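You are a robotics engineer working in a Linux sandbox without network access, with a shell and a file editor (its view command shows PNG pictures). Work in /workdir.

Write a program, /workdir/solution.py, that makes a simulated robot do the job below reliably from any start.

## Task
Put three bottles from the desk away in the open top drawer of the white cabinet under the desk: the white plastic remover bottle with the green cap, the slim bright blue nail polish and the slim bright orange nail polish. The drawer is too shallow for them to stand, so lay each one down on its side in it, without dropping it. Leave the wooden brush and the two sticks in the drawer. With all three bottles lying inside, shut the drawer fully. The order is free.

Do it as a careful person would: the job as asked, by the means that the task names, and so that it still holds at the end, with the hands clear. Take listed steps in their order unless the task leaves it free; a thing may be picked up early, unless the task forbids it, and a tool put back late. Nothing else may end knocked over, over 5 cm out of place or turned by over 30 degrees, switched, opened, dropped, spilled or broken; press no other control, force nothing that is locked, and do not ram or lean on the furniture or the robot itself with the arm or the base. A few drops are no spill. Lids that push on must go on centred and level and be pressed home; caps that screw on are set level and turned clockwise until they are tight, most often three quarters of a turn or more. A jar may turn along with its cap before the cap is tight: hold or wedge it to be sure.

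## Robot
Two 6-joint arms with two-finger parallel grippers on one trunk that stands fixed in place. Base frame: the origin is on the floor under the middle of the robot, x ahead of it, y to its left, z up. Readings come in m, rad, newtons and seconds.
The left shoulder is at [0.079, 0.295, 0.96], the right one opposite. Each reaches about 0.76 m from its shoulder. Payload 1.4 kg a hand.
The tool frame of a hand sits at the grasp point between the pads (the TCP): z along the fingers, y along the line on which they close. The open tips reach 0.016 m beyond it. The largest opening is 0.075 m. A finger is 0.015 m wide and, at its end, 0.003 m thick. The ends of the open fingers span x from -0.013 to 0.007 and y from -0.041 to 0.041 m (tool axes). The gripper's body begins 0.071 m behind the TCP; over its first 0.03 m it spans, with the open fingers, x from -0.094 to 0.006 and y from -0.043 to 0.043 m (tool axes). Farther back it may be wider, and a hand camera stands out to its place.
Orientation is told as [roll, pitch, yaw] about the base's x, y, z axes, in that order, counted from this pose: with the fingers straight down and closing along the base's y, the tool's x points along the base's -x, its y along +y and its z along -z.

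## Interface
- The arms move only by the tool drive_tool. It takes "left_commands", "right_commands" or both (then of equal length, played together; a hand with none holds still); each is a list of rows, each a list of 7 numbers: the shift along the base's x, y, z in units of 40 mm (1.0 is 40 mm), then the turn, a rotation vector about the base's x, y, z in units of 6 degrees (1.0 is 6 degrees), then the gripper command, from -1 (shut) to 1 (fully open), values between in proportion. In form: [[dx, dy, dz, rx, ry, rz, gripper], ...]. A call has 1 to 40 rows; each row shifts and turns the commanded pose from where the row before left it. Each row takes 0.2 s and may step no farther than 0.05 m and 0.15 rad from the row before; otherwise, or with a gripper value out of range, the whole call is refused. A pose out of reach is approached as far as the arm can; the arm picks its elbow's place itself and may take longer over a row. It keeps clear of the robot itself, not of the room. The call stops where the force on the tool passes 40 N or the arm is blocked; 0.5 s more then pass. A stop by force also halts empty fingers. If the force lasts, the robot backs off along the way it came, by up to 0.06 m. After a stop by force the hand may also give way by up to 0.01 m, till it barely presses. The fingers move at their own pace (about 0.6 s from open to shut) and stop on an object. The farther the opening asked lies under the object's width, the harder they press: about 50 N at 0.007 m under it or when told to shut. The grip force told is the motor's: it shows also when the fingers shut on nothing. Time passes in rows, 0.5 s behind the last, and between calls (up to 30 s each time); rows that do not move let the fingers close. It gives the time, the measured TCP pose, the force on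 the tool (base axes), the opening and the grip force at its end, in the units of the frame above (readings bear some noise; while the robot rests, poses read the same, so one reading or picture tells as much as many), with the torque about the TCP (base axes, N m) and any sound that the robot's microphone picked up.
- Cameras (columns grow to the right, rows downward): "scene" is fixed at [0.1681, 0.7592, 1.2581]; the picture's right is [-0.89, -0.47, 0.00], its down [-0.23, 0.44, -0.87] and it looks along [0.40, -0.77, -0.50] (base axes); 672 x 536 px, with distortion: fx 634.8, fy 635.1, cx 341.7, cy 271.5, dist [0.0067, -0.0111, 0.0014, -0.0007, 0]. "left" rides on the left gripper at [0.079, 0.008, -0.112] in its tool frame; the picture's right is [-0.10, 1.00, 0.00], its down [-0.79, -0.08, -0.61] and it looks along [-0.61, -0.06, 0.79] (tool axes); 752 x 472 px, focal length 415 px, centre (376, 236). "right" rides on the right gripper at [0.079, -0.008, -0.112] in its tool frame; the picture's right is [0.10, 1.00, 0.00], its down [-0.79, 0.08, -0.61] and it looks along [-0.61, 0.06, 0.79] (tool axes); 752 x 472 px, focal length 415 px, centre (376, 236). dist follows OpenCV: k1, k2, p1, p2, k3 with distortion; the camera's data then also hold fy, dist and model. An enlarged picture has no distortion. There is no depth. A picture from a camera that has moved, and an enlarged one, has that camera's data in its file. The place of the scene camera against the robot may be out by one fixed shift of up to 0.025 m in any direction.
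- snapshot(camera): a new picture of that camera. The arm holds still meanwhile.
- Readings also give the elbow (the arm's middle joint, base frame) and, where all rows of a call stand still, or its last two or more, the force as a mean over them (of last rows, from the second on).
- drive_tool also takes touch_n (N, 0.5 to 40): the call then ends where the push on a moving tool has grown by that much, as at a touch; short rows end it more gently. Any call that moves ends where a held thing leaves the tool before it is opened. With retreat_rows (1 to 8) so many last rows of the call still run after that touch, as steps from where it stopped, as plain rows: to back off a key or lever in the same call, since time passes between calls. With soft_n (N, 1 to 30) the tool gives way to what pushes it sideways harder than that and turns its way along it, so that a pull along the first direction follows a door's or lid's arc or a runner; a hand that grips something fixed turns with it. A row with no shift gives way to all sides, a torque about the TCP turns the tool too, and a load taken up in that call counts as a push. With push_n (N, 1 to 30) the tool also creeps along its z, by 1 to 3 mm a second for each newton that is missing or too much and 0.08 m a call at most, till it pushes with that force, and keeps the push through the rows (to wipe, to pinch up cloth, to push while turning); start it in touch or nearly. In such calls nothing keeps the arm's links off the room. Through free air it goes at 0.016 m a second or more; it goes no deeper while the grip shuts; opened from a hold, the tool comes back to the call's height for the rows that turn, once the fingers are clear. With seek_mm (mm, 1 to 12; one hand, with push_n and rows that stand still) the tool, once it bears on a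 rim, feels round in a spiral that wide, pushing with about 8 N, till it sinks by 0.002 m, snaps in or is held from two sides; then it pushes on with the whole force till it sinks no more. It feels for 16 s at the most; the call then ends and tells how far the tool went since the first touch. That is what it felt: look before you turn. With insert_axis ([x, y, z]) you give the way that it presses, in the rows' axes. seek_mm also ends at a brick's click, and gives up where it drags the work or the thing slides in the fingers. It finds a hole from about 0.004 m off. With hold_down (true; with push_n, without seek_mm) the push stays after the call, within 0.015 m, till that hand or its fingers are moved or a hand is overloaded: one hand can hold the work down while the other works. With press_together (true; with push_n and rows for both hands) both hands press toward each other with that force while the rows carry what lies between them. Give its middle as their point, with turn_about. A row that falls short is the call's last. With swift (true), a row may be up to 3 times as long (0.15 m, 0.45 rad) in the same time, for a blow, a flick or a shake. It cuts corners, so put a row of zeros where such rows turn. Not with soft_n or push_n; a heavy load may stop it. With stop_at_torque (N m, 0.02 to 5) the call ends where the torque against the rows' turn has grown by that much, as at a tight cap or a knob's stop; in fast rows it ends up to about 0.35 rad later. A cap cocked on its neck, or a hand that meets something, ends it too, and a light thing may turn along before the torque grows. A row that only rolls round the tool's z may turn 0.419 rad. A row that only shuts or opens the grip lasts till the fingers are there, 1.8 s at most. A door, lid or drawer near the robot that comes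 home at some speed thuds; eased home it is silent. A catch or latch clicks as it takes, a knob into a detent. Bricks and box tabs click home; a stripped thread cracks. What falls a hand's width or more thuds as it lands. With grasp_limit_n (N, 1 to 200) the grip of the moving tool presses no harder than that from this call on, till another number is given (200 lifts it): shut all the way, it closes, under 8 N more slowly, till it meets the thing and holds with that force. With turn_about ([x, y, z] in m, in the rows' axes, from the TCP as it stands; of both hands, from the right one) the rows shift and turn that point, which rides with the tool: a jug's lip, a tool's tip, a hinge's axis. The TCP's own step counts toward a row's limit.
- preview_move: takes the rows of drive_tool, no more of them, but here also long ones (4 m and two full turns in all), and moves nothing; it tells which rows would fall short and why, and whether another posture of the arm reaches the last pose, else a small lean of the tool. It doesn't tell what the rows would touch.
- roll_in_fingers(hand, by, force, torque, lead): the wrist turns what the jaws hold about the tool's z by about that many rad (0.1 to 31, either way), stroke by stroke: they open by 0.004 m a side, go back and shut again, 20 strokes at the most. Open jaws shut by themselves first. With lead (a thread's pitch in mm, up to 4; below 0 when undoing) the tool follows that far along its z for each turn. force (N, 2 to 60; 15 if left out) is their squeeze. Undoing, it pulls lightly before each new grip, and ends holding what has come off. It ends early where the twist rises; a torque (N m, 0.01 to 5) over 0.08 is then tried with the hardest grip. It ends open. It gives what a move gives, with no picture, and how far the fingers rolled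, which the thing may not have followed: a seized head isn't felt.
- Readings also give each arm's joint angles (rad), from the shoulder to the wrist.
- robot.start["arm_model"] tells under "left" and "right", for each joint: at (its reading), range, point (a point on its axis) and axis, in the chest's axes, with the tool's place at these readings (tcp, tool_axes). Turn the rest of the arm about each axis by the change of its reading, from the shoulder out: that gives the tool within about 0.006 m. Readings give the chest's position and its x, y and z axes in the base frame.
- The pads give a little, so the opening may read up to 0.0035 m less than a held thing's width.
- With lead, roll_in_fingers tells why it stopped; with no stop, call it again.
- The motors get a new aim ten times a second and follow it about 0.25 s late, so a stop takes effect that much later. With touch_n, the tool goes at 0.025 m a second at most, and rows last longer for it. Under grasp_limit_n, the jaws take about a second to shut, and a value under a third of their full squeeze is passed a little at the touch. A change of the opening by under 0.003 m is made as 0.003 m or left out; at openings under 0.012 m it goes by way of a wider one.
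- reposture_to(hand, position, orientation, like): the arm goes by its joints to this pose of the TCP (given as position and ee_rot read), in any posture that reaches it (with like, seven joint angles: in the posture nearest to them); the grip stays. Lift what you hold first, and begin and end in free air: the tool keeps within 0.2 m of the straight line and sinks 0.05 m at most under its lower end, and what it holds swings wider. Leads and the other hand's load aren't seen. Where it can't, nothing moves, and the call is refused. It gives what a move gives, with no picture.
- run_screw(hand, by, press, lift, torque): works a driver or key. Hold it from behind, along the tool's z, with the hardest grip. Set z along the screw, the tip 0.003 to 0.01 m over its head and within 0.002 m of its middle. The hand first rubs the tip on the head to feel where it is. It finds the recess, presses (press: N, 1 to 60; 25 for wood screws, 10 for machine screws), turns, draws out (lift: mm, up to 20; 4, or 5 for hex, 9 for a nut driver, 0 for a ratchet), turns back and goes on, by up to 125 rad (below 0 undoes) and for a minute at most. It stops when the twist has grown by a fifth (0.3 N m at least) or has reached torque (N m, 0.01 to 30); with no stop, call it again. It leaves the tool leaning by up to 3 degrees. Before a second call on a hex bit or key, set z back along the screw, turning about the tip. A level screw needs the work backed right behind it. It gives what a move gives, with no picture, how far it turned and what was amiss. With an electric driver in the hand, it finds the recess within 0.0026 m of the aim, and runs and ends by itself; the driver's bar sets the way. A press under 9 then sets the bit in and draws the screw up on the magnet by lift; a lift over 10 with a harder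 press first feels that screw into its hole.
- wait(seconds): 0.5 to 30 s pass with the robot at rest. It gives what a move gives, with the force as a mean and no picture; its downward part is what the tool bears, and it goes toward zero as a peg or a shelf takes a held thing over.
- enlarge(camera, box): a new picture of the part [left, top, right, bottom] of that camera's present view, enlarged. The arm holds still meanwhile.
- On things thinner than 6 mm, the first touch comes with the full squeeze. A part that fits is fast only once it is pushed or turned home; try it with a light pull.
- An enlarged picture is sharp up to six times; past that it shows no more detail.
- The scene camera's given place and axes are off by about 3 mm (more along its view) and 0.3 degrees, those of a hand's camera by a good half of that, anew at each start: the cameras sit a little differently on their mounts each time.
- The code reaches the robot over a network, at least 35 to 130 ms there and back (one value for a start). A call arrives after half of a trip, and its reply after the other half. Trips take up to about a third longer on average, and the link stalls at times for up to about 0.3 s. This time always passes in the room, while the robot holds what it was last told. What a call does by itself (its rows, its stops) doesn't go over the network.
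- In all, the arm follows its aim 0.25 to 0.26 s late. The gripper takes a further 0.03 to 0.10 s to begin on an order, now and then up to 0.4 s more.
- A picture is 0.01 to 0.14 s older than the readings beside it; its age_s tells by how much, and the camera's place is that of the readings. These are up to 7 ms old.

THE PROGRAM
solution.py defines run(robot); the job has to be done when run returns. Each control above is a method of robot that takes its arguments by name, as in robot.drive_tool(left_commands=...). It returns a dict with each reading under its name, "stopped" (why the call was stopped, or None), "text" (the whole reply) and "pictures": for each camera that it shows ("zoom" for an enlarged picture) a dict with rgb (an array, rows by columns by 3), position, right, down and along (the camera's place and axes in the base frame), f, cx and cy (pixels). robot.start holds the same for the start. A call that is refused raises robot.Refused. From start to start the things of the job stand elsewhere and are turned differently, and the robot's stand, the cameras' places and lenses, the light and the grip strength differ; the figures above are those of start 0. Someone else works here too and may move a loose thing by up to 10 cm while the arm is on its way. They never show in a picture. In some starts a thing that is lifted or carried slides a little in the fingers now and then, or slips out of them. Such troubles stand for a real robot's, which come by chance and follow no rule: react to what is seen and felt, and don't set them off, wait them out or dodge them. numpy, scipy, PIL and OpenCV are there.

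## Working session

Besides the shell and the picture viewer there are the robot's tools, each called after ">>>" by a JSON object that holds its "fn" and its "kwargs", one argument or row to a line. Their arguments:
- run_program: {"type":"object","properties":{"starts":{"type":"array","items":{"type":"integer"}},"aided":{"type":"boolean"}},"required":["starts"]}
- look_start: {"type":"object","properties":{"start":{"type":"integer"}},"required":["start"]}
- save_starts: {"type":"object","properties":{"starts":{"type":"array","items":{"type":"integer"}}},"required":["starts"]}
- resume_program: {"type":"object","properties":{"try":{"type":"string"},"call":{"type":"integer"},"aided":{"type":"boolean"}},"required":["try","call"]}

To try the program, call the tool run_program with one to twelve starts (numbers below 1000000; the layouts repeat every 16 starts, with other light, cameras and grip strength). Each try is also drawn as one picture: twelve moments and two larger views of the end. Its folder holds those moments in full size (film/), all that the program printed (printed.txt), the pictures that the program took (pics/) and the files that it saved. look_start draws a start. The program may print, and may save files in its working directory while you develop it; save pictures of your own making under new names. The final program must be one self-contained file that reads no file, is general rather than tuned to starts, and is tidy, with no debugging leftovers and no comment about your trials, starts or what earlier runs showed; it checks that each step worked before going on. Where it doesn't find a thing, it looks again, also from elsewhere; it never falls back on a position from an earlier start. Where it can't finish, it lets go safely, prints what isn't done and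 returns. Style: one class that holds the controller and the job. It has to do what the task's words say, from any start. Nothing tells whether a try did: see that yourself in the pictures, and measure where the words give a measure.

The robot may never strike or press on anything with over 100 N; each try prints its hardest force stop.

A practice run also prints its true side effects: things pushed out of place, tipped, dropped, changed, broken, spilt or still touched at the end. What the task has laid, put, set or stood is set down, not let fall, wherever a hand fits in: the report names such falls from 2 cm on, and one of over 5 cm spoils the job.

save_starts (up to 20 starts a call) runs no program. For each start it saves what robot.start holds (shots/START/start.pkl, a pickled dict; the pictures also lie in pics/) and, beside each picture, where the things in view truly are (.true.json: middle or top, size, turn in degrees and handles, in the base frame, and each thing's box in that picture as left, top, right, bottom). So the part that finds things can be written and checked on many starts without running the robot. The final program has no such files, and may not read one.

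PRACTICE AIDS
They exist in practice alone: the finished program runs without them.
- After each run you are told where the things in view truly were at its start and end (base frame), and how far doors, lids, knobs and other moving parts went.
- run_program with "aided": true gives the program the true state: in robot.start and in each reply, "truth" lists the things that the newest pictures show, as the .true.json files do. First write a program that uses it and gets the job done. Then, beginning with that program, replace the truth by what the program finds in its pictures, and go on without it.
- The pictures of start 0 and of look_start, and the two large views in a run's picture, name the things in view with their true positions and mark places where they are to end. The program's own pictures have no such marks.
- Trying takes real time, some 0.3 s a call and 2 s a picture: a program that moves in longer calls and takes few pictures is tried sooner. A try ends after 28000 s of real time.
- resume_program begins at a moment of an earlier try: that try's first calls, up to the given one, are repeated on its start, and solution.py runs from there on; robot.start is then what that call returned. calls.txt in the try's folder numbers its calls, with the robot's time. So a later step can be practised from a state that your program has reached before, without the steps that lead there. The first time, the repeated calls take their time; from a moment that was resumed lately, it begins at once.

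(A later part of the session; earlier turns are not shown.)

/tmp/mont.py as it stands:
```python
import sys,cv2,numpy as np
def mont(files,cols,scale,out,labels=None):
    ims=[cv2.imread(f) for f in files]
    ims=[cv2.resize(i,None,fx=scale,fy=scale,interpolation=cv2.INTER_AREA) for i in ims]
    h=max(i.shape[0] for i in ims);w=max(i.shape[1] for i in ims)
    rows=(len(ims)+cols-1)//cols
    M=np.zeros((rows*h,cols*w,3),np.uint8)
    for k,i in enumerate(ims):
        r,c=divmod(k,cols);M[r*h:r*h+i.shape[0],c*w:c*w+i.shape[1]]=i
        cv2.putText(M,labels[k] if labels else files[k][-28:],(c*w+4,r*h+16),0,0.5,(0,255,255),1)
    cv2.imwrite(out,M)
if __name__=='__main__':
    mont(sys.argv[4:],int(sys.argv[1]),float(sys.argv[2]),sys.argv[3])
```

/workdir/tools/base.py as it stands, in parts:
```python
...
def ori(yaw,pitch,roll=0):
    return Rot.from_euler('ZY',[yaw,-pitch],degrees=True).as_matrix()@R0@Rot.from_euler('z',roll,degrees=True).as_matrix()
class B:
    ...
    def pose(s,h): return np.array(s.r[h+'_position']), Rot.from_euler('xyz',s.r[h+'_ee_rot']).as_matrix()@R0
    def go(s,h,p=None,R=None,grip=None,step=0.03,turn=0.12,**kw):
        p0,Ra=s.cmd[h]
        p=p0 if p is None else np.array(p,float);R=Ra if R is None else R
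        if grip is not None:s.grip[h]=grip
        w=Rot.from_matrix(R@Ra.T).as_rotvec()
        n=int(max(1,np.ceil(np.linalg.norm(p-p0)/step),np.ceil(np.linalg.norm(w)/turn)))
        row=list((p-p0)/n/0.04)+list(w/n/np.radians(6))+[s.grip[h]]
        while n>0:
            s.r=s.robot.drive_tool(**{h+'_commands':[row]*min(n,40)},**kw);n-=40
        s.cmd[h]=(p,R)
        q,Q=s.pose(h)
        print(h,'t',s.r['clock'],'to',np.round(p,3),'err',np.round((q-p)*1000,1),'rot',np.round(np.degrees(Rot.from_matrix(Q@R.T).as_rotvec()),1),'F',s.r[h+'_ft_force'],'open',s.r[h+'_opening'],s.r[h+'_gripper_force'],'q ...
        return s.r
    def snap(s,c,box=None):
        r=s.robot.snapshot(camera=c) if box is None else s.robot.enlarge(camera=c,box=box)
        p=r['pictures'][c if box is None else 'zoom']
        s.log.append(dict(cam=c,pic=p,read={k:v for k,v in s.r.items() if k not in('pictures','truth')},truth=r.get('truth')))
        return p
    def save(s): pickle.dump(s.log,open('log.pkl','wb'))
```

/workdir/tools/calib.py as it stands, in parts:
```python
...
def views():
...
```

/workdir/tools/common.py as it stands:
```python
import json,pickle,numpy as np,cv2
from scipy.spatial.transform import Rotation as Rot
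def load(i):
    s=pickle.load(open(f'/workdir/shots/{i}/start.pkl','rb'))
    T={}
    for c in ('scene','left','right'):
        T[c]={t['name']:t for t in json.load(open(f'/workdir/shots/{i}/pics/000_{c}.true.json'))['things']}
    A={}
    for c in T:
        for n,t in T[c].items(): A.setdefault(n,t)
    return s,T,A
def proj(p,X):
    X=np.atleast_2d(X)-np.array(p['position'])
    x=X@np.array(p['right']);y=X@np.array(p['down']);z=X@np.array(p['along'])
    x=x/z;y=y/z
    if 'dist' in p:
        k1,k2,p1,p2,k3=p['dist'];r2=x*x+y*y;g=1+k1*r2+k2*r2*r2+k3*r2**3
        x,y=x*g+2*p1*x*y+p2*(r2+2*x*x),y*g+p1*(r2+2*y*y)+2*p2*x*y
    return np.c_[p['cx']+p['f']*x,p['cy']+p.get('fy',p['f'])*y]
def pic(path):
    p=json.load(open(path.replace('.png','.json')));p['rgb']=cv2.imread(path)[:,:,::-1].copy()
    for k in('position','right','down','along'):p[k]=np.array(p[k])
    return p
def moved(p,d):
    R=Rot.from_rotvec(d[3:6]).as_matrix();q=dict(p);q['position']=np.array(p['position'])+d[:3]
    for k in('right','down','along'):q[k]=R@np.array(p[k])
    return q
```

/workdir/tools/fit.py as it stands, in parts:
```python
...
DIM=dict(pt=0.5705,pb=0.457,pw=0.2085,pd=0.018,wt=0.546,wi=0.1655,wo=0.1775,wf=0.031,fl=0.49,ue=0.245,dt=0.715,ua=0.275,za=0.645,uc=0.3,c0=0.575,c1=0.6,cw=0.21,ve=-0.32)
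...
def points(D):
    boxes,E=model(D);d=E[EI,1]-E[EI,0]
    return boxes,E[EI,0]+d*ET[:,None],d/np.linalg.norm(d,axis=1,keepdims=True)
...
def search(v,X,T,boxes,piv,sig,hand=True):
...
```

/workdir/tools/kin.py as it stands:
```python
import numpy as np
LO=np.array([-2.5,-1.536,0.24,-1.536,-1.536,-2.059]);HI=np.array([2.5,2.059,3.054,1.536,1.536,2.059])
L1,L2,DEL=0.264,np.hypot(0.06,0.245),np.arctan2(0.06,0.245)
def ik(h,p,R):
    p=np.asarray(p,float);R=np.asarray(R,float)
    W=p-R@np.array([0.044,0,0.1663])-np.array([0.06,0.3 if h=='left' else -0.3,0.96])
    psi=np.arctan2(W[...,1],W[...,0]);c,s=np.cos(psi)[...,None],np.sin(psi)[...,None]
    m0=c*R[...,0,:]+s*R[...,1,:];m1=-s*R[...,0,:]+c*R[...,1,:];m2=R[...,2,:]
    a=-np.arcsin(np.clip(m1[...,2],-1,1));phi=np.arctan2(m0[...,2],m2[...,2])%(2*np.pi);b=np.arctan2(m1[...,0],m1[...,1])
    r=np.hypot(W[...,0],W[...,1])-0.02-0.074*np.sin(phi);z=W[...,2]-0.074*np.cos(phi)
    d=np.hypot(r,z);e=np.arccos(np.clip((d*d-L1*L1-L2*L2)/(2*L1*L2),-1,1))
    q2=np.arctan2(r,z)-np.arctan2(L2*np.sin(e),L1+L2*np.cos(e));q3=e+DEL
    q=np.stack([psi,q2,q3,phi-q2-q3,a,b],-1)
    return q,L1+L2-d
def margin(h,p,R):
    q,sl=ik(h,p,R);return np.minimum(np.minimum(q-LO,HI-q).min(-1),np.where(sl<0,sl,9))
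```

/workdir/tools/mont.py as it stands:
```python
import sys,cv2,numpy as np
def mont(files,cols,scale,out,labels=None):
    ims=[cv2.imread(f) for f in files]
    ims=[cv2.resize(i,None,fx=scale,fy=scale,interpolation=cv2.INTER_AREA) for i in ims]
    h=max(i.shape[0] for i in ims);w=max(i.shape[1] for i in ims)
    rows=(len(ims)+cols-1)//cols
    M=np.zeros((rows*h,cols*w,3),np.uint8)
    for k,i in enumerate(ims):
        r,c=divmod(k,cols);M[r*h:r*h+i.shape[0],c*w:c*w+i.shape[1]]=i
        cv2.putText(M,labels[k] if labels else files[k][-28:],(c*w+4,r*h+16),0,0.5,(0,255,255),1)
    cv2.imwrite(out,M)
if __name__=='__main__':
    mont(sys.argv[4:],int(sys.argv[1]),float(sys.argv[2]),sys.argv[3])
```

View /workdir/view/a.png

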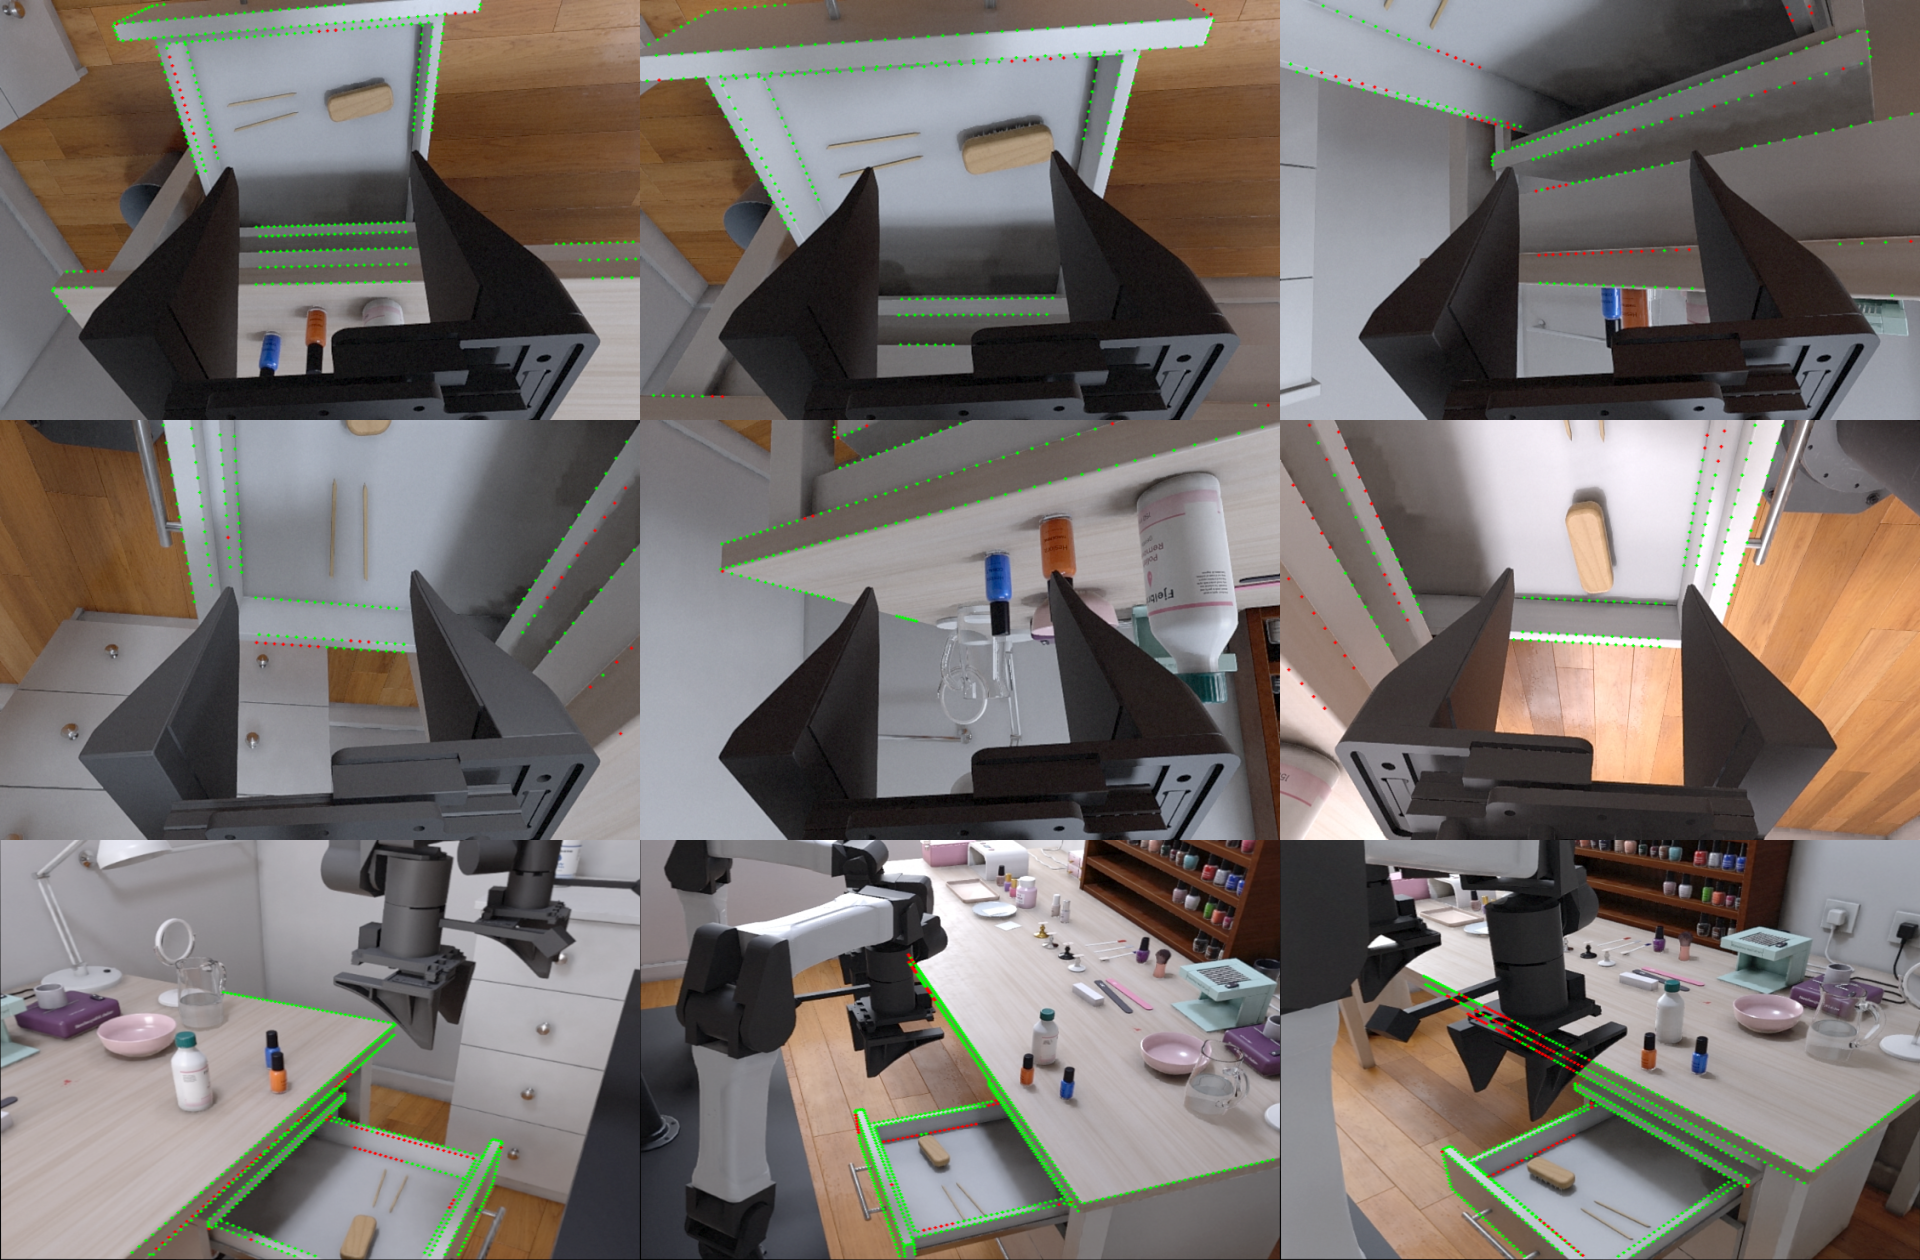

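```bash
cd /workdir; sed -i 's/^DIM=.*/DIM=dict(pt=0.576,pb=0.460,pw=0.209,pd=0.018,wt=0.55,wi=0.1655,wo=0.1785,wf=0.030,fl=0.49,ue=0.25,dt=0.714,ua=0.295,za=0.642,uc=0.3,c0=0.581,c1=0.603,cw=0.209,ve=-0.32)/' tools/fit.py
cat > tools/errs.py <<'E'
from calib import *
V=views();boxes,X,T=points(DIM);out=[]
for v in V:
    d,o=search(v,X,T,boxes,v['piv'],v['sig'],v['hand'] is not None)
    if o is None: print('none');continue
    out.append(dict(st=v['st'],hand=v['hand'],d=d,cov=o['cov'],q=o['q'],N=o['N'],read=v.get('read')))
    q=np.array(v['read'][v['hand']+'_joint angles'])[[0,1,3,4,5,6]] if v['hand'] else np.zeros(0)
    print(v['st'],(v['hand'] or 'scene')[0],d[:3]*1000,np.degrees(d[3:]),'sd',np.sqrt(np.diag(o['cov']))[:3]*1000,int(o['q']),o['N'],q)
pickle.dump(out,open('/workdir/view/errs.pkl','wb'))
E
cd tools; python3 errs.py
```

```text
2 l [-2.9 -1.5  2.5] [-2.2 -0.3  1.2] sd [1.1 1.4 0.7] 290 371 [0.7 0.6 1.3 1.2 1.6 0.7]
2 l [-1.9 -0.2  3. ] [-2.2 -0.2  1.2] sd [0.3 0.9 0.6] 199 274 [0.7 0.9 1.7 0.5 1.6 0.7]
2 l [-0.3 -0.6  2.8] [-2.   0.2  0.4] sd [1.  1.4 0.6] 146 273 [ 0.7  0.9  1.9 -0.   1.7  0.2]
2 l [-5.1  0.2  4.2] [-1.7 -1.2 -0.1] sd [1.3 1.3 0.8] 128 219 [ 0.5  0.9  2.2 -0.7  1.5 -0.1]
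2 l [-2.   2.2  1. ] [-1.9  0.1  1.3] sd [1.2 2.7 0.6] 102 157 [ 0.7  1.2  1.1  0.8  1.5 -0.7]
2 l [-1.4  3.8  0.3] [-2.2  0.2  1.2] sd [0.7 3.4 0.8] 78 131 [ 0.8  1.6  0.5  1.1  1.6 -0.1]
2 l [-3.4 -0.7  1.3] [-2.1 -0.   0.9] sd [1.6 1.7 0.6] 179 232 [0.7 1.1 0.8 1.2 1.6 1. ]
2 l [-2.8 -1.2  1.1] [-1.9  0.2  0.6] sd [2.7 2.9 1.5] 204 247 [0.7 0.8 1.2 0.7 1.7 0.3]
2 l [-2.4 -0.9  1.5] [-2.   0.3 -0.8] sd [3.9 4.4 1.7] 105 131 [0.7 0.7 1.6 0.1 1.8 0.3]
2 l [-0.5 -0.3  2.5] [-1.5 -0.4 -1.3] sd [6.4 7.2 2.5] 60 74 [ 0.6  0.7  1.8 -0.4  1.8  0.2]
2 l [-3.4 -0.9  1.5] [-2.3 -0.  -0.4] sd [3.2 7.2 1.4] 136 165 [0.6 0.7 1.6 0.4 2.1 0.7]
2 l [-2.6 -1.5  2. ] [-2.1 -0.4  1.2] sd [1.1 1.3 0.7] 290 373 [0.7 0.6 1.3 1.2 1.6 0.7]
2 r [-2.6  3.6  7.4] [ 0.1 -3.5  4.8] sd [1.1 1.5 0.8] 274 375 [0.6 0.5 1.5 1.1 1.6 0.6]
2 r [0.1 4.  5.3] [ 0.9 -3.7  4.8] sd [0.7 0.9 0.5] 220 306 [0.6 1.  1.1 1.2 1.5 0.6]
2 r [-1.9  2.9  9.3] [-0.3 -3.2  4.6] sd [0.3 1.  0.6] 184 263 [0.6 0.8 1.9 0.4 1.6 0.6]
2 r [ 0.3 -0.5 -3.3] [ 1.6 -4.   4.3] sd [0.7 1.3 0.7] 112 283 [ 0.6  0.8  2.1 -0.1  1.6  0.1]
2 r [12.4 -5.7  6.7] [-1.5 -5.1  3.3] sd [2.1 1.9 1. ] 86 243 [ 0.3  0.9  2.2 -0.7  1.4 -0.2]
2 r [4.  3.5 9.8] [ 0.4 -3.5  4.6] sd [1.1 2.6 0.5] 125 165 [ 0.6  1.   1.4  0.7  1.5 -0.8]
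2 r [2.2 0.3 7.8] [ 0.8 -3.5  4.6] sd [0.9 3.5 1. ] 97 130 [ 0.7  1.3  1.1  0.7  1.6 -0.2]
2 r [3.6 4.9 4.2] [ 0.2 -2.4  5.5] sd [2.  1.9 0.8] 160 233 [0.6 0.9 1.2 1.  1.6 0.9]
2 r [1.1 4.1 8.5] [-1.6 -3.4  4. ] sd [4.4 3.1 2.4] 247 297 [0.6 0.6 1.5 0.6 1.7 0.3]
2 r [ 5.  -0.6  9.1] [-2.7 -2.6  3.1] sd [4.6 5.  2. ] 120 157 [ 0.6  0.6  1.8 -0.   1.7  0.2]
2 r [-1.9  0.1  4.1] [-3.   5.4  2.6] sd [5.1 8.  3. ] 41 83 [ 0.5  0.6  2.  -0.5  1.7  0.1]
2 r [-4.   2.5 11.5] [-3.  -2.   3.2] sd [4.7 6.  1.7] 101 128 [0.5 0.5 1.8 0.2 2.  0.6]
2 r [-2.5  3.8  7.2] [-0.  -3.6  4.7] sd [1.2 1.5 0.8] 271 363 [0.6 0.5 1.5 1.1 1.6 0.6]
4 l [ 4.2  4.4 -1.4] [2.  0.7 2.6] sd [1.1 1.2 0.6] 330 424 [0.5 0.7 1.2 1.2 1.6 0.5]
4 l [ 4.2  6.9 -0.9] [1.8 1.  2.7] sd [0.3 1.1 0.7] 182 257 [0.6 0.9 1.6 0.6 1.6 0.6]
4 l [ 0.9  4.5 -3. ] [1.2 1.9 2.5] sd [0.5 0.9 0.6] 177 257 [0.5 0.9 1.8 0.  1.6 0. ]
4 l [ 1.3  1.6 -3.7] [0.  3.  2.4] sd [1.3 1.2 0.8] 128 205 [ 0.3  0.9  2.  -0.6  1.4 -0.2]
4 l [-0.6  6.  -0.9] [2.4 1.7 2.8] sd [1.1 3.1 0.5] 97 149 [ 0.6  1.2  0.9  0.9  1.5 -0.8]
4 l [ 1.6  5.1 -3. ] [2.  0.9 2.3] sd [1.2 1.5 0.6] 191 250 [0.5 1.2 0.6 1.2 1.6 0.9]
4 l [ 1.9  2.4 -4.5] [1.5 1.6 3.1] sd [1.3 2.2 0.7] 213 260 [0.6 0.8 1.1 0.7 1.7 0.2]
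4 l [ 1.7 -0.8 -6.6] [0.6 2.3 2.5] sd [3.1 3.6 1.4] 121 148 [0.6 0.7 1.6 0.1 1.7 0.2]
4 l [ 0.6  0.7 -5.9] [0.1 2.4 2.6] sd [5.5 7.3 2. ] 63 79 [ 0.5  0.8  1.7 -0.4  1.7  0.1]
4 l [ 2.8  1.1 -4.2] [0.4 1.4 2.1] sd [3.1 7.4 1.4] 129 157 [0.5 0.7 1.5 0.3 2.  0.5]
4 l [ 4.9  3.8 -1.2] [2.1 0.8 2.7] sd [0.9 1.1 0.5] 343 442 [0.5 0.7 1.2 1.2 1.6 0.6]
4 r [ 0.5 -4.1  2.6] [-1.9 -0.6  5.8] sd [1.  1.3 0.7] 284 386 [0.6 0.8 1.  1.3 1.6 0.6]
4 r [ 1.3 -7.2  4.2] [-2.6 -0.3  5.7] sd [0.4 1.  0.6] 185 260 [0.6 1.  1.4 0.7 1.6 0.6]
4 r [ 0.8 -6.4  2.9] [-4.  -1.3  5.3] sd [0.5 0.8 0.5] 196 285 [0.6 0.9 1.7 0.1 1.6 0.1]
4 r [ 0.2 -5.4  3.2] [-4.9 -2.1  3.6] sd [1.3 1.6 0.7] 139 210 [ 0.4  1.   1.9 -0.5  1.4 -0.2]
4 r [ 6.1 -4.1  3.5] [-2.  -0.6  5.7] sd [0.9 2.3 0.4] 127 161 [ 0.6  1.4  0.6  1.1  1.5 -0.7]
4 r [ 1.9 -3.6 -0.1] [-4.3 -0.8  5. ] sd [4.2 2.4 2.3] 249 299 [0.6 1.  0.9 0.8 1.7 0.3]
4 r [ 1.9  2.6 -0.8] [-5.8 -0.6  3.7] sd [4.6 4.  1.7] 144 195 [0.6 0.8 1.4 0.2 1.8 0.2]
4 r [ 5.8 -0.  -1.3] [-6.5 -0.1  2.2] sd [4.7 8.  2.5] 43 59 [ 0.6  0.8  1.6 -0.4  1.8  0.1]
4 r [-3.6 -0.8  2.7] [-5.3  0.8  4.4] sd [3.6 4.6 1.4] 128 158 [0.6 0.8 1.4 0.4 2.  0.6]
4 r [ 0.9 -4.9  2.9] [-2.  -0.6  5.8] sd [1.  1.3 0.7] 283 383 [0.6 0.8 1.  1.3 1.6 0.6]
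8 l [ 4.2  9.8 -1.1] [4.1 0.8 0.1] sd [0.9 1.1 0.5] 341 461 [0.7 0.4 1.7 1.1 1.6 0.7]
8 l [ 6.  10.3 -0.3] [ 4.3  0.6 -0.3] sd [0.8 1.1 0.5] 197 305 [0.7 0.9 1.4 1.1 1.4 0.7]
8 l [4.3 3.7 2.3] [6.  1.1 0.7] sd [0.4 1.5 0.7] 150 262 [0.7 0.7 2.  0.4 1.6 0.7]
8 l [ 3.2  9.3 -3.6] [4.4 1.1 0.8] sd [0.5 1.2 0.8] 149 251 [ 0.7  0.7  2.2 -0.2  1.6  0.2]
8 l [ 0.8  4.2 -6.7] [3.1 2.6 2.3] sd [1.7 1.6 0.9] 107 192 [ 0.4  0.8  2.4 -0.9  1.4 -0.2]
8 l [ 4.7 11.7 -0.3] [4.3 0.7 0.5] sd [1.2 2.9 0.5] 95 153 [ 0.7  0.9  1.6  0.6  1.5 -0.7]
8 l [-0.6  2.2 -1.6] [ 7.  -2.5 -0.1] sd [0.6 2.8 0.9] 50 117 [ 0.8  1.2  1.3  0.6  1.6 -0.1]
8 l [ 2.4  9.7 -3.6] [ 3.9  1.  -0.3] sd [1.3 1.4 0.5] 189 254 [0.7 0.8 1.4 0.9 1.6 1. ]
8 l [ 1.8  7.3 -6.1] [4.4 1.1 1.2] sd [2.9 2.8 1.6] 192 251 [0.7 0.5 1.7 0.6 1.7 0.3]
8 l [ 2.2  2.9 -9.2] [3.9 1.6 1.7] sd [3.4 3.8 1.5] 116 146 [ 0.7  0.5  2.  -0.1  1.8  0.3]
8 l [  1.3   0.7 -10.8] [3.5 2.  2.8] sd [4.4 7.5 1.5] 66 86 [ 0.6  0.6  2.2 -0.6  1.8  0.1]
8 l [ 3.4  2.5 -6.3] [3.6 1.8 0.7] sd [3.1 7.4 1.3] 128 160 [0.6 0.4 2.  0.2 2.  0.6]
8 l [ 5.3  9.8 -1.2] [4.2 0.7 0.1] sd [0.9 1.1 0.5] 342 457 [0.7 0.4 1.7 1.1 1.6 0.7]
8 r [-5.1 11.4  4.3] [ 2.  -4.3  2.9] sd [1.1 1.5 0.8] 269 368 [0.8 0.5 1.6 1.1 1.6 0.8]
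8 r [-6.1 13.1  1.5] [ 2.3 -4.6  3.2] sd [0.7 0.9 0.5] 228 315 [0.8 1.  1.2 1.1 1.4 0.8]
8 r [-4.9 11.1  6.1] [ 2.  -4.1  2.9] sd [0.3 1.  0.6] 192 277 [0.8 0.8 1.9 0.4 1.6 0.8]
8 r [-6.2 11.2 12.5] [ 1.  -4.5  2.5] sd [0.7 1.  0.5] 198 284 [ 0.8  0.8  2.1 -0.1  1.7  0.2]
8 r [-0.6  2.5  4.4] [ 2.5 -2.9  6.7] sd [1.6 2.2 0.9] 97 260 [ 0.5  0.9  2.4 -0.9  1.5 -0.1]
8 r [-1.9  8.6  6.9] [ 2.2 -3.9  2.8] sd [1.1 2.5 0.5] 127 164 [ 0.8  1.   1.4  0.7  1.5 -0.6]
8 r [-3.3  6.8  5.3] [ 2.6 -3.8  2.9] sd [0.7 3.9 1.1] 97 129 [ 0.8  1.3  1.1  0.7  1.6 -0.1]
8 r [-7.1 13.5  5.2] [ 1.5 -4.2  3.1] sd [1.5 1.7 0.5] 194 238 [0.7 0.9 1.2 1.  1.6 1.1]
8 r [-2.1 11.7  7.9] [ 1.1 -4.   2.4] sd [4.4 3.4 2.3] 244 292 [0.8 0.6 1.5 0.6 1.7 0.4]
8 r [1.6 0.  9.1] [ 0.3 -4.1  1.8] sd [5.3 8.  2.3] 94 136 [0.8 0.6 1.8 0.  1.9 0.3]
8 r [ 2.8 -0.   3.5] [1.4 5.2 3.5] sd [5.6 8.  3.6] 33 70 [ 0.7  0.6  2.  -0.6  1.9  0.2]
8 r [-0.4  5.6  9.3] [ 0.  -3.6  2. ] sd [4.5 6.  2. ] 87 115 [0.7 0.5 1.8 0.3 2.1 0.7]
8 r [-4.9 11.6  3.9] [ 1.9 -4.4  2.9] sd [1.2 1.5 0.8] 258 351 [0.8 0.5 1.6 1.1 1.6 0.8]
0 s [ 5.  -0.1 -9.5] [ 0.1 -0.1  0.1] sd [2.1 1.9 1.8] 399 556 []
1 s [ -1.7   8.8 -18.4] [ 0.  -0.1  0. ] sd [1.7 1.7 2.8] 319 490 []
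2 s [ -9.2  -3.6 -12.5] [-0.1  0.1  0.1] sd [2.9 3.3 2.6] 322 407 []
3 s [ -3.9  -7.2 -11.5] [0.3 0.  0. ] sd [2.9 2.2 2.6] 448 599 []
4 s [  3.7  -9.  -11.8] [ 0.2 -0.  -0. ] sd [2.4 2.3 2. ] 462 666 []
5 s [  8.2 -12.7 -16.9] [-0.1 -0.   0. ] sd [2.9 2.4 3.1] 369 535 []
6 s [  7.9   0.2 -13.2] [-0.   0.  -0.1] sd [2.7 4.2 3.5] 260 389 []
7 s [ -1.7  13.  -11.1] [ 0.1 -0.  -0.3] sd [3.4 4.  2.8] 263 360 []
8 s [-9.7  8.7 -3.4] [ 0.1 -0.   0.1] sd [2.  1.7 1.6] 539 704 []
9 s [ 3.8 -2.6 -9.3] [-0.  -0.  -0.1] sd [2.9 3.5 2.8] 289 394 []
10 s [ 8.8 -5.  -6.7] [-0.1  0.  -0. ] sd [2.1 2.  3.6] 289 485 []
11 s [ -2.7 -12.3  -9.5] [-0.1 -0.  -0.1] sd [2.2 2.5 1.7] 419 605 []
12 s [ 2.8 -1.2 -8.9] [-0.1 -0.1 -0.1] sd [2.  2.8 2.1] 306 460 []
13 s [  5.9  -9.2 -15.5] [ 0.1  0.1 -0.1] sd [3.4 2.2 3.2] 398 548 []
14 s [  4.7 -13.5 -14.6] [-0. -0. -0.] sd [2.8 3.1 3.4] 384 529 []
15 s [-7.5 -9.6 -8.8] [ 0.1 -0.1  0.1] sd [2.3 1.7 1.9] 414 545 []
```

```bash
cd /workdir; cat >> tools/kin.py <<'E'
from scipy.spatial.transform import Rotation as Rot
def fk(h,q):
    R=Rot.from_euler('z',q[0]).as_matrix();p=np.array([0.06,0.3 if h=='left' else -0.3,0.96]);P=[p.copy()];A=[R[:,2]]
    for off,ax,a in (((.02,0,0),1,q[1]),((0,0,.264),1,q[2]),((-.06,0,.245),1,q[3]),((0,0,.074),0,q[4]),((0,0,0),2,q[5])):
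        p=p+R@off;P.append(p);A.append(R[:,ax]);R=R@Rot.from_rotvec(np.eye(3)[ax]*a).as_matrix()
    return p+R@(.044,0,.1663),R,np.array(P),np.array(A)
E
cat > tools/errfit.py <<'E'
import sys;sys.path.insert(0,'/workdir/tools')
from common import *;from kin import *
np.set_printoptions(precision=1,suppress=True,linewidth=200)
R0=np.diag([-1.,1,-1])
E=pickle.load(open('/workdir/view/errs.pkl','rb'))
def J(h,read):
    p=np.array(read[h+'_position']);R=Rot.from_euler('xyz',read[h+'_ee_rot']).as_matrix()@R0
    q,_=ik(h,p,R);_,_,P,A=fk(h,q)
    return np.vstack([np.cross(A,p-P).T,A.T]),R,q
for name,sj,st,sr in(('joints',[.05]*6,.0015,.003),('joints+tool t',[.05]*6,.015,.003),('tool only',[1e-4]*6,.015,.05),('all',[.03]*6,.015,.05)):
  print(name);tot=[]
  for s in(2,4,8):
    for h in('left','right'):
        G=[e for e in E if e['st']==s and e['hand']==h and e['q']/e['N']>.58]
        As=[];Ws=[]
        for e in G:
            Jq,R,q=J(h,e['read']);As.append(np.hstack([Jq,np.kron(np.eye(2),R)]))
            Ws.append(np.linalg.inv(e['cov']+np.diag([.001**2]*3+[.002**2]*3)))
        H=np.diag(1/np.r_[sj,[st]*3,[sr]*3]**2)+sum(A.T@W@A for A,W in zip(As,Ws))
        x=np.linalg.solve(H,sum(A.T@W@e['d'] for A,W,e in zip(As,Ws,G)))
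        r=np.array([e['d']-A@x for A,e in zip(As,G)]);chi=np.mean([a@W@a for a,W in zip(r,Ws)])
        print(s,h[0],len(G),'dq',np.degrees(x[:6]),'t',x[6:9]*1000,'r',np.degrees(x[9:]),'rms',r[:,:3].std(0)*1000,np.degrees(r[:,3:].std(0)),round(chi,1))
E
python3 tools/errfit.py
```

```text
joints
2 l 11 dq [ 0.5 -0.8  1.4 -1.6  1.4 -0.5] t [ 2.6 -0.1 -2. ] r [ 0.3 -0.1 -0. ] rms [1.6 2.  1. ] [0.2 0.3 0.4] 9.6
2 r 10 dq [ 0.7 -1.5  1.5 -2.4  1.5 -4.3] t [ 3.7  2.2 -4.8] r [-0.  -0.4 -0. ] rms [3.5 1.7 1.9] [0.3 0.6 0.3] 13.8
4 l 11 dq [ 0.2  1.6 -1.8  2.3 -1.5 -2.2] t [-3.7 -0.3 -2.8] r [ 0.3  0.1 -0. ] rms [1.  2.1 1.5] [0.2 0.3 0.3] 9.0
4 r 10 dq [ 0.3  0.4 -0.4  0.8  1.7 -6. ] t [-1.8  1.1 -4.4] r [-0.1  0.1 -0. ] rms [2.6 3.  1.6] [0.2 0.5 0.3] 13.6
8 l 10 dq [ 0.1  2.5 -2.6  3.3 -2.8  0.2] t [-0.8  0.6 -3.9] r [ 0.1  0.2 -0. ] rms [1.5 3.3 2.2] [0.2 0.2 0.3] 11.2
8 r 11 dq [ 1.3 -2.4  2.8 -4.3  1.3 -1.8] t [ 5.   3.8 -1.5] r [-0.1 -0.5 -0. ] rms [3.9 3.8 1.9] [0.3 0.2 0.1] 14.5
joints+tool t
2 l 11 dq [ 0.6 -0.7  1.3 -1.6  1.5 -0.5] t [ 3.  -0.  -2.8] r [ 0.2 -0.1 -0. ] rms [1.7 2.  1. ] [0.2 0.3 0.4] 9.6
2 r 10 dq [ 0.6 -1.   1.3 -2.7  1.4 -4.4] t [ 4.4  2.4 -8.2] r [ 0.1 -0.4 -0. ] rms [4.  1.7 1.7] [0.3 0.6 0.3] 12.8
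4 l 11 dq [ 0.1  1.8 -1.8  2.1 -1.5 -2.2] t [-4.4  0.1 -4. ] r [ 0.3  0.1 -0. ] rms [1.1 2.3 1.5] [0.2 0.3 0.3] 8.7
4 r 10 dq [ 0.4  0.8 -0.7  0.7  1.7 -5.9] t [-2.2  0.7 -6.8] r [-0.1  0.1 -0. ] rms [3.1 3.1 1.5] [0.2 0.5 0.3] 13.2
8 l 10 dq [ 0.   2.7 -2.7  3.1 -2.8  0.2] t [-1.1  1.2 -5.6] r [0.1 0.2 0. ] rms [1.4 3.4 2.3] [0.2 0.2 0.3] 10.8
8 r 11 dq [ 1.1 -2.3  2.6 -4.2  1.2 -2. ] t [ 6.1  5.1 -1.7] r [-0.  -0.5 -0. ] rms [3.9 3.8 1.9] [0.3 0.2 0.1] 14.0
tool only
2 l 11 dq [-0. -0. -0. -0.  0. -0.] t [ 0.8  0.5 -3. ] r [ 1.9 -0.3 -1.1] rms [1.4 1.5 1.5] [0.4 0.9 0.2] 28.8
2 r 10 dq [-0. -0. -0. -0.  0. -0.] t [-0.4 -0.1 -9. ] r [ 0.1 -2.9 -4.8] rms [4.  1.5 2.5] [1.  1.  0.3] 69.2
4 l 11 dq [ 0.  0.  0.  0. -0. -0.] t [0.9 2.1 2.6] r [-1.8  1.4 -2.2] rms [2.8 2.3 2. ] [0.4 1.1 0.4] 85.5
4 r 10 dq [-0.  0.  0.  0.  0. -0.] t [ 0.7 -4.7 -3.5] r [ 1.6  0.4 -6.3] rms [2.1 3.2 1.4] [0.3 0.9 0.4] 38.9
8 l 10 dq [ 0.  0.  0.  0. -0.  0.] t [2.  6.8 2.4] r [-3.9  1.6  0.5] rms [3.8 4.2 3.2] [0.5 1.7 0.7] 181.1
8 r 11 dq [ 0. -0. -0. -0.  0. -0.] t [ 0.5  7.8 -7.3] r [-1.3 -4.  -2.6] rms [5.5 3.9 3.5] [1.1 1.3 0.6] 150.0
all
2 l 11 dq [ 0.5 -0.6  1.2 -1.5  1.4 -0.1] t [ 2.9 -0.1 -2.7] r [ 0.4 -0.2 -0.4] rms [1.6 1.9 1. ] [0.2 0.4 0.3] 9.4
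2 r 10 dq [ 0.5 -0.7  0.9 -2.4  1.2 -1.2] t [ 5.   0.  -8.2] r [ 0.1 -0.7 -3.3] rms [3.9 1.8 1.8] [0.3 0.6 0.3] 12.5
4 l 11 dq [ 0.1  1.7 -1.7  2.1 -1.6 -0.6] t [-4.6 -0.9 -3.8] r [ 0.5  0.1 -1.7] rms [1.  2.3 1.5] [0.2 0.2 0.3] 8.5
4 r 10 dq [ 0.4  0.8 -0.6  0.7  1.7 -1.6] t [-2.2 -2.7 -6.6] r [-0.1  0.2 -4.4] rms [3.1 3.1 1.5] [0.2 0.5 0.3] 13.1
8 l 10 dq [-0.   2.6 -2.5  3.  -2.9  0. ] t [-1.2  1.2 -5.5] r [0.1 0.4 0.1] rms [1.4 3.4 2.2] [0.2 0.2 0.3] 10.8
8 r 11 dq [ 1.  -2.1  2.2 -3.9  1.  -0.5] t [ 6.7  3.9 -1.9] r [-0.  -0.8 -1.6] rms [3.8 3.8 2. ] [0.3 0.3 0.1] 13.6
```

```bash
cd /workdir; sed -i "s/^        print(h,'t'/        s.say(h,'t'/" tools/base.py; cat >> tools/base.py <<'E'
    def say(s,*a): print(*a,file=open('log.txt','a'))
E
cat tools/kin.py tools/base.py > solution.py; cat >> solution.py <<'E'
def run(robot):
    b=B(robot)
    b.go('right',[0.25,-0.33,0.98],ori(0,0))
    sc=robot.start['pictures']['scene']
    def zoom(X,half):
        d=np.array(X)-sc['position'];z=d@sc['along'];u=sc['cx']+sc['f']*(d@sc['right'])/z;v=sc['cy']+sc['f']*(d@sc['down'])/z;w=half*sc['f']/z
        b.snap('scene',[int(max(0,u-w)),int(max(0,v-.8*w)),int(min(672,u+w)),int(min(536,v+.8*w))])
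    zoom([0.63,0.085,0.78],0.06);zoom([0.694,0.183,0.808],0.1)
    p=np.array([0.47,0.12,0.88]);c=p+[-0.05,0,0.05]
    y=sc['position']-c;y/=np.linalg.norm(y);z=np.array([0.8,0,-0.6]);z-=y*(z@y);z/=np.linalg.norm(z);R=np.stack([np.cross(y,z),y,z],1)
    for R1,g in((R,1),(R@Rot.from_euler('z',90,degrees=True).as_matrix(),1),(R@Rot.from_euler('z',90,degrees=True).as_matrix(),-1)):
        b.say(margin('left',p,R1));b.go('left',p,R1,grip=g);b.go('left');zoom(p+R1@[-.02,0,-.1],0.19);zoom(p+R1@[-.04,0,-.05],0.1)
    b.snap('left')
    # contact with the drawer floor, fingers shut
    b.go('left',[0.42,0.12,0.8],ori(-20,5));b.go('left',[0.405,0.03,0.62],ori(-90,0));b.go('left',[0.405,0.03,0.53]);b.snap('left')
    for z in np.arange(0.52,0.475,-0.005): b.go('left',[0.405,0.03,z]);b.go('left')
    b.go('left',[0.405,0.03,0.55])
    for tn in(3,6):
        r=b.go('left',[0.405,0.03,0.48],step=0.004,touch_n=tn);b.say(r['text'].split('right_position')[0]);b.cmd['left']=b.pose('left');b.go('left');b.go('left',b.pose('left')[0]+[0,0,.04])
    b.go('left',[0.405,0.03,0.7])
    b.save()
E
```

```text
(no output)
```

>>> {"fn": "run_program", "kwargs": {
  "starts": [1],
  "aided": true
}}

```text
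start 1: the program ran to its end; ended at 45 s after 48 calls; force stops 0; side effects: none; picture: runs/006_start1/film.png
truly, at the start (base frame, m): tangerine nail polish middle [0.63, 0.085, 0.769], turned -90.0 degrees; top pedestal drawer inside top [0.593, 0.07, 0.49], turned -90.0 degrees; cobalt nail polish middle [0.68, 0.02, 0.769], turned -90.0 degrees; polish remover bottle middle [0.694, 0.183, 0.806], turned 9.0 degrees; top pedestal drawer middle [0.533, 0.07, 0.503], slid to 0.3 (shut 0.0, open 0.455); tangerine nail polish brush cap middle [0.63, 0.085, 0.783], turned -90.0 degrees; lid middle [0.694, 0.183, 0.867], turned 9.0 degrees; cobalt nail polish brush cap middle [0.68, 0.02, 0.783], turned -90.0 degrees
truly, at the end (base frame, m): tangerine nail polish middle [0.63, 0.085, 0.769], turned -90.0 degrees; top pedestal drawer inside top [0.593, 0.07, 0.49], turned -90.0 degrees; cobalt nail polish middle [0.68, 0.02, 0.769], turned -90.0 degrees; polish remover bottle middle [0.694, 0.183, 0.806], turned 9.0 degrees; top pedestal drawer middle [0.533, 0.07, 0.503], slid to 0.3 (shut 0.0, open 0.455); orangewood stick middle [0.458, 0.0, 0.492], turned -84.0 degrees; nail brush middle [0.463, 0.15, 0.507], turned -80.0 degrees; orangewood stick middle [0.493, 0.0, 0.492], turned -78.0 degrees; tangerine nail polish brush cap middle [0.63, 0.085, 0.783], turned -90.0 degrees; cobalt nail polish brush cap middle [0.68, 0.02, 0.783], turned -90.0 degrees; lid middle [0.694, 0.183, 0.867], turned 9.0 degrees
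truly, parts that move: top pedestal drawer slides from 0 (shut) to 455 (open) mm: 300 at the start, 300 to 300 on the way, 300 at the end; middle pedestal drawer slides from 0 (shut) to 455 (open) mm: 0 at the start, 0 to 0 on the way, 0 at the end
```

```bash
cd /workdir; d=$(ls -d runs/*_start1 | tail -1); grep -v "^left_\|^clock" $d/log.txt | sed 's/ q \[[^]]*\]//' | cut -c1-220; ls $d/pics/*.png;  python3 tools/mont.py 3 1 view/a.png $(ls $d/pics/*zoom.png | head -6)
```

```text
right t 2.4 to [ 0.25 -0.33  0.98] err [ 1.9 -1.  -1.9] rot [-0.5  0.   0. ] F [-0.1, 1.5, -0.2] open 0.0752 0.1  {}
0.8004738491570964
left t 5.3 to [0.47 0.12 0.88] err [ 0.3 -1.3  4.4] rot [-0.8 -0.3  0.3] F [-0.1, 1.1, 3.2] open 0.0752 0.1  {}
left t 6.1 to [0.47 0.12 0.88] err [ 0.4 -1.3  4.6] rot [-0.8 -0.3  0.3] F [-0.1, 0.4, 2.4] open 0.0752 0.1  {}
0.5360460632466046
left t 9.7 to [0.47 0.12 0.88] err [1.1 0.3 2.5] rot [-0.8 -0.1  0.2] F [-0.4, -0.7, 0.7] open 0.0752 0.0  {}
left t 10.5 to [0.47 0.12 0.88] err [1.1 0.4 2.5] rot [-0.8 -0.1  0.2] F [-0.4, -0.9, 2.2] open 0.0752 0.2  {}
0.5360460632466046
left t 11.8 to [0.47 0.12 0.88] err [ 0.9 -0.1  2.7] rot [-0.8 -0.2  0.3] F [1.2, -0.2, 1.1] open 0.0 45.1  {}
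left t 12.6 to [0.47 0.12 0.88] err [ 0.9 -0.1  2.6] rot [-0.8 -0.2  0.1] F [1.2, 0.2, 2.0] open 0.0 45.4  {}
left t 16.7 to [0.42 0.12 0.8 ] err [ 1.3 -1.6  4.6] rot [-0.  -0.8 -0.4] F [1.1, 0.2, 1.4] open 0.0 45.1  {}
left t 19.5 to [0.405 0.03  0.62 ] err [ 0.2 -1.1  3.1] rot [-0.1 -0.2  0.5] F [-5.0, 4.7, 3.2] open 0.0 45.1  {}
left t 20.7 to [0.405 0.03  0.53 ] err [ 2.4 -3.   4.4] rot [-0.4 -0.4  0.4] F [-5.7, 5.8, 6.8] open 0.0 45.4  {}
left t 21.6 to [0.405 0.03  0.52 ] err [ 1.5 -1.5  3.2] rot [-0.2 -0.3  0.3] F [-5.2, 4.9, 4.4] open 0.0 46.0  {}
left t 22.6 to [0.405 0.03  0.52 ] err [ 1.6 -1.6  3.2] rot [-0.2 -0.3  0.3] F [-4.0, 2.8, 3.0] open 0.0 45.1  {}
left t 23.4 to [0.405 0.03  0.515] err [ 3.8 -2.8  4.9] rot [-0.3 -0.4  0.3] F [-5.5, 4.3, 5.0] open 0.0 45.6  {}
left t 24.2 to [0.405 0.03  0.515] err [ 3.9 -2.9  5. ] rot [-0.3 -0.5  0.3] F [-3.3, 3.1, 3.9] open 0.0 44.8  {}
left t 25.0 to [0.405 0.03  0.51 ] err [ 3.6 -2.3  3.4] rot [-0.2 -0.4  0.3] F [-5.2, 3.3, 4.8] open 0.0 45.5  {}
left t 25.8 to [0.405 0.03  0.51 ] err [ 3.7 -2.4  3.5] rot [-0.2 -0.4  0.3] F [-3.7, 4.0, 3.8] open 0.0 45.5  {}
left t 26.6 to [0.405 0.03  0.505] err [ 4.4 -2.2  3.2] rot [-0.2 -0.4  0.3] F [-7.0, 5.6, 8.5] open 0.0 45.2  {}
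left t 27.4 to [0.405 0.03  0.505] err [ 4.3 -2.5  3.4] rot [-0.2 -0.4  0.2] F [-4.0, 4.7, 4.3] open 0.0 45.2  {}
left t 28.2 to [0.405 0.03  0.5  ] err [ 5.9 -3.   6.7] rot [-0.1 -0.3  0.2] F [-1.1, 1.9, 3.4] open 0.0 45.3  {}
left t 29.0 to [0.405 0.03  0.5  ] err [ 5.8 -3.1  6.6] rot [-0.1 -0.3  0.2] F [-2.7, 5.1, 5.3] open 0.0 44.6  {}
left t 29.8 to [0.405 0.03  0.495] err [ 7.1 -3.2 11. ] rot [ 0.2 -0.2  0.2] F [-4.4, 4.9, 8.2] open 0.0 44.8  {}
left t 30.6 to [0.405 0.03  0.495] err [ 7.2 -3.4 11.1] rot [ 0.2 -0.2  0.2] F [-3.7, 3.7, 7.3] open 0.0 45.3  {}
left t 31.4 to [0.405 0.03  0.49 ] err [ 8.3 -3.6 15.6] rot [ 0.5 -0.1  0.2] F [-3.1, 4.3, 8.8] open 0.0 45.7  {}
left t 32.2 to [0.405 0.03  0.49 ] err [ 8.4 -3.6 15.6] rot [ 0.5 -0.1  0.2] F [-3.5, 3.7, 8.4] open 0.0 45.5  {}
left t 33.0 to [0.405 0.03  0.485] err [ 8.9 -3.9 20.3] rot [ 0.8 -0.1  0.2] F [1.0, -0.6, 7.4] open 0.0 45.5  {}
left t 33.8 to [0.405 0.03  0.485] err [ 8.9 -3.8 20.2] rot [ 0.9 -0.1  0.2] F [-0.3, 1.2, 9.1] open 0.0 45.4  {}
left t 34.6 to [0.405 0.03  0.48 ] err [10.3 -3.5 25. ] rot [1.1 0.  0.2] F [-4.4, 2.8, 11.8] open 0.0 45.7  {}
left t 35.4 to [0.405 0.03  0.48 ] err [10.3 -3.6 25. ] rot [1.1 0.  0.2] F [-2.1, 2.8, 11.2] open 0.0 45.1  {}
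left t 36.2 to [0.405 0.03  0.475] err [11.8 -3.7 29.6] rot [1.5 0.  0.3] F [-2.3, 3.1, 12.8] open 0.0 45.6  {}
left t 37.0 to [0.405 0.03  0.475] err [11.8 -3.7 29.7] rot [1.5 0.  0.3] F [-1.6, 2.2, 12.7] open 0.0 45.6  {}
left t 38.1 to [0.405 0.03  0.55 ] err [-2.9  2.  -3.2] rot [0.8 0.2 0.3] F [5.3, -5.3, -5.3] open 0.0 45.5  {}
left t 39.2 to [0.405 0.03  0.48 ] err [-3.1  1.6 66.2] rot [0.8 0.1 0.2] F [1.6, -1.3, -0.1] open 0.0 45.4 stopped in row 3 (left hand): the force on the tool changed by as much as was asked; the commanded pose now lies

left t 40.0 to [0.402 0.032 0.546] err [0.  0.1 0. ] rot [-0.   0.1  0. ] F [1.1, -1.0, -1.7] open 0.0 44.9  {}
left t 41.0 to [0.402 0.032 0.586] err [-4.   2.5 -5.5] rot [ 0.4  0.5 -0. ] F [4.7, -4.8, -4.9] open 0.0 45.4  {}
left t 42.1 to [0.405 0.03  0.48 ] err [ -5.9   4.2 100.9] rot [ 0.3  0.4 -0.1] F [-1.1, 0.7, -0.1] open 0.0 44.9 stopped in row 2 (left hand): the force on the tool changed by as much as was asked; the commanded pose no

left t 42.9 to [0.399 0.034 0.581] err [0. 0. 0.] rot [0. 0. 0.] F [0.7, 0.0, -0.1] open 0.0 45.5  {}
left t 43.9 to [0.399 0.034 0.621] err [-2.3  3.6 -8. ] rot [0.4 0.4 0.1] F [5.0, -3.8, -4.5] open 0.0 45.6  {}
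left t 45.1 to [0.405 0.03  0.7  ] err [-3.   2.9 -5.8] rot [0.4 0.4 0. ] F [6.1, -5.8, -4.2] open 0.0 45.0  {}
runs/006_start1/pics/000_left.png
runs/006_start1/pics/000_right.png
runs/006_start1/pics/000_scene.png
runs/006_start1/pics/002_zoom.png
runs/006_start1/pics/003_zoom.png
runs/006_start1/pics/007_zoom.png
runs/006_start1/pics/008_zoom.png
runs/006_start1/pics/012_zoom.png
runs/006_start1/pics/013_zoom.png
runs/006_start1/pics/016_zoom.png
runs/006_start1/pics/017_zoom.png
runs/006_start1/pics/018_left.png
runs/006_start1/pics/023_left.png
```

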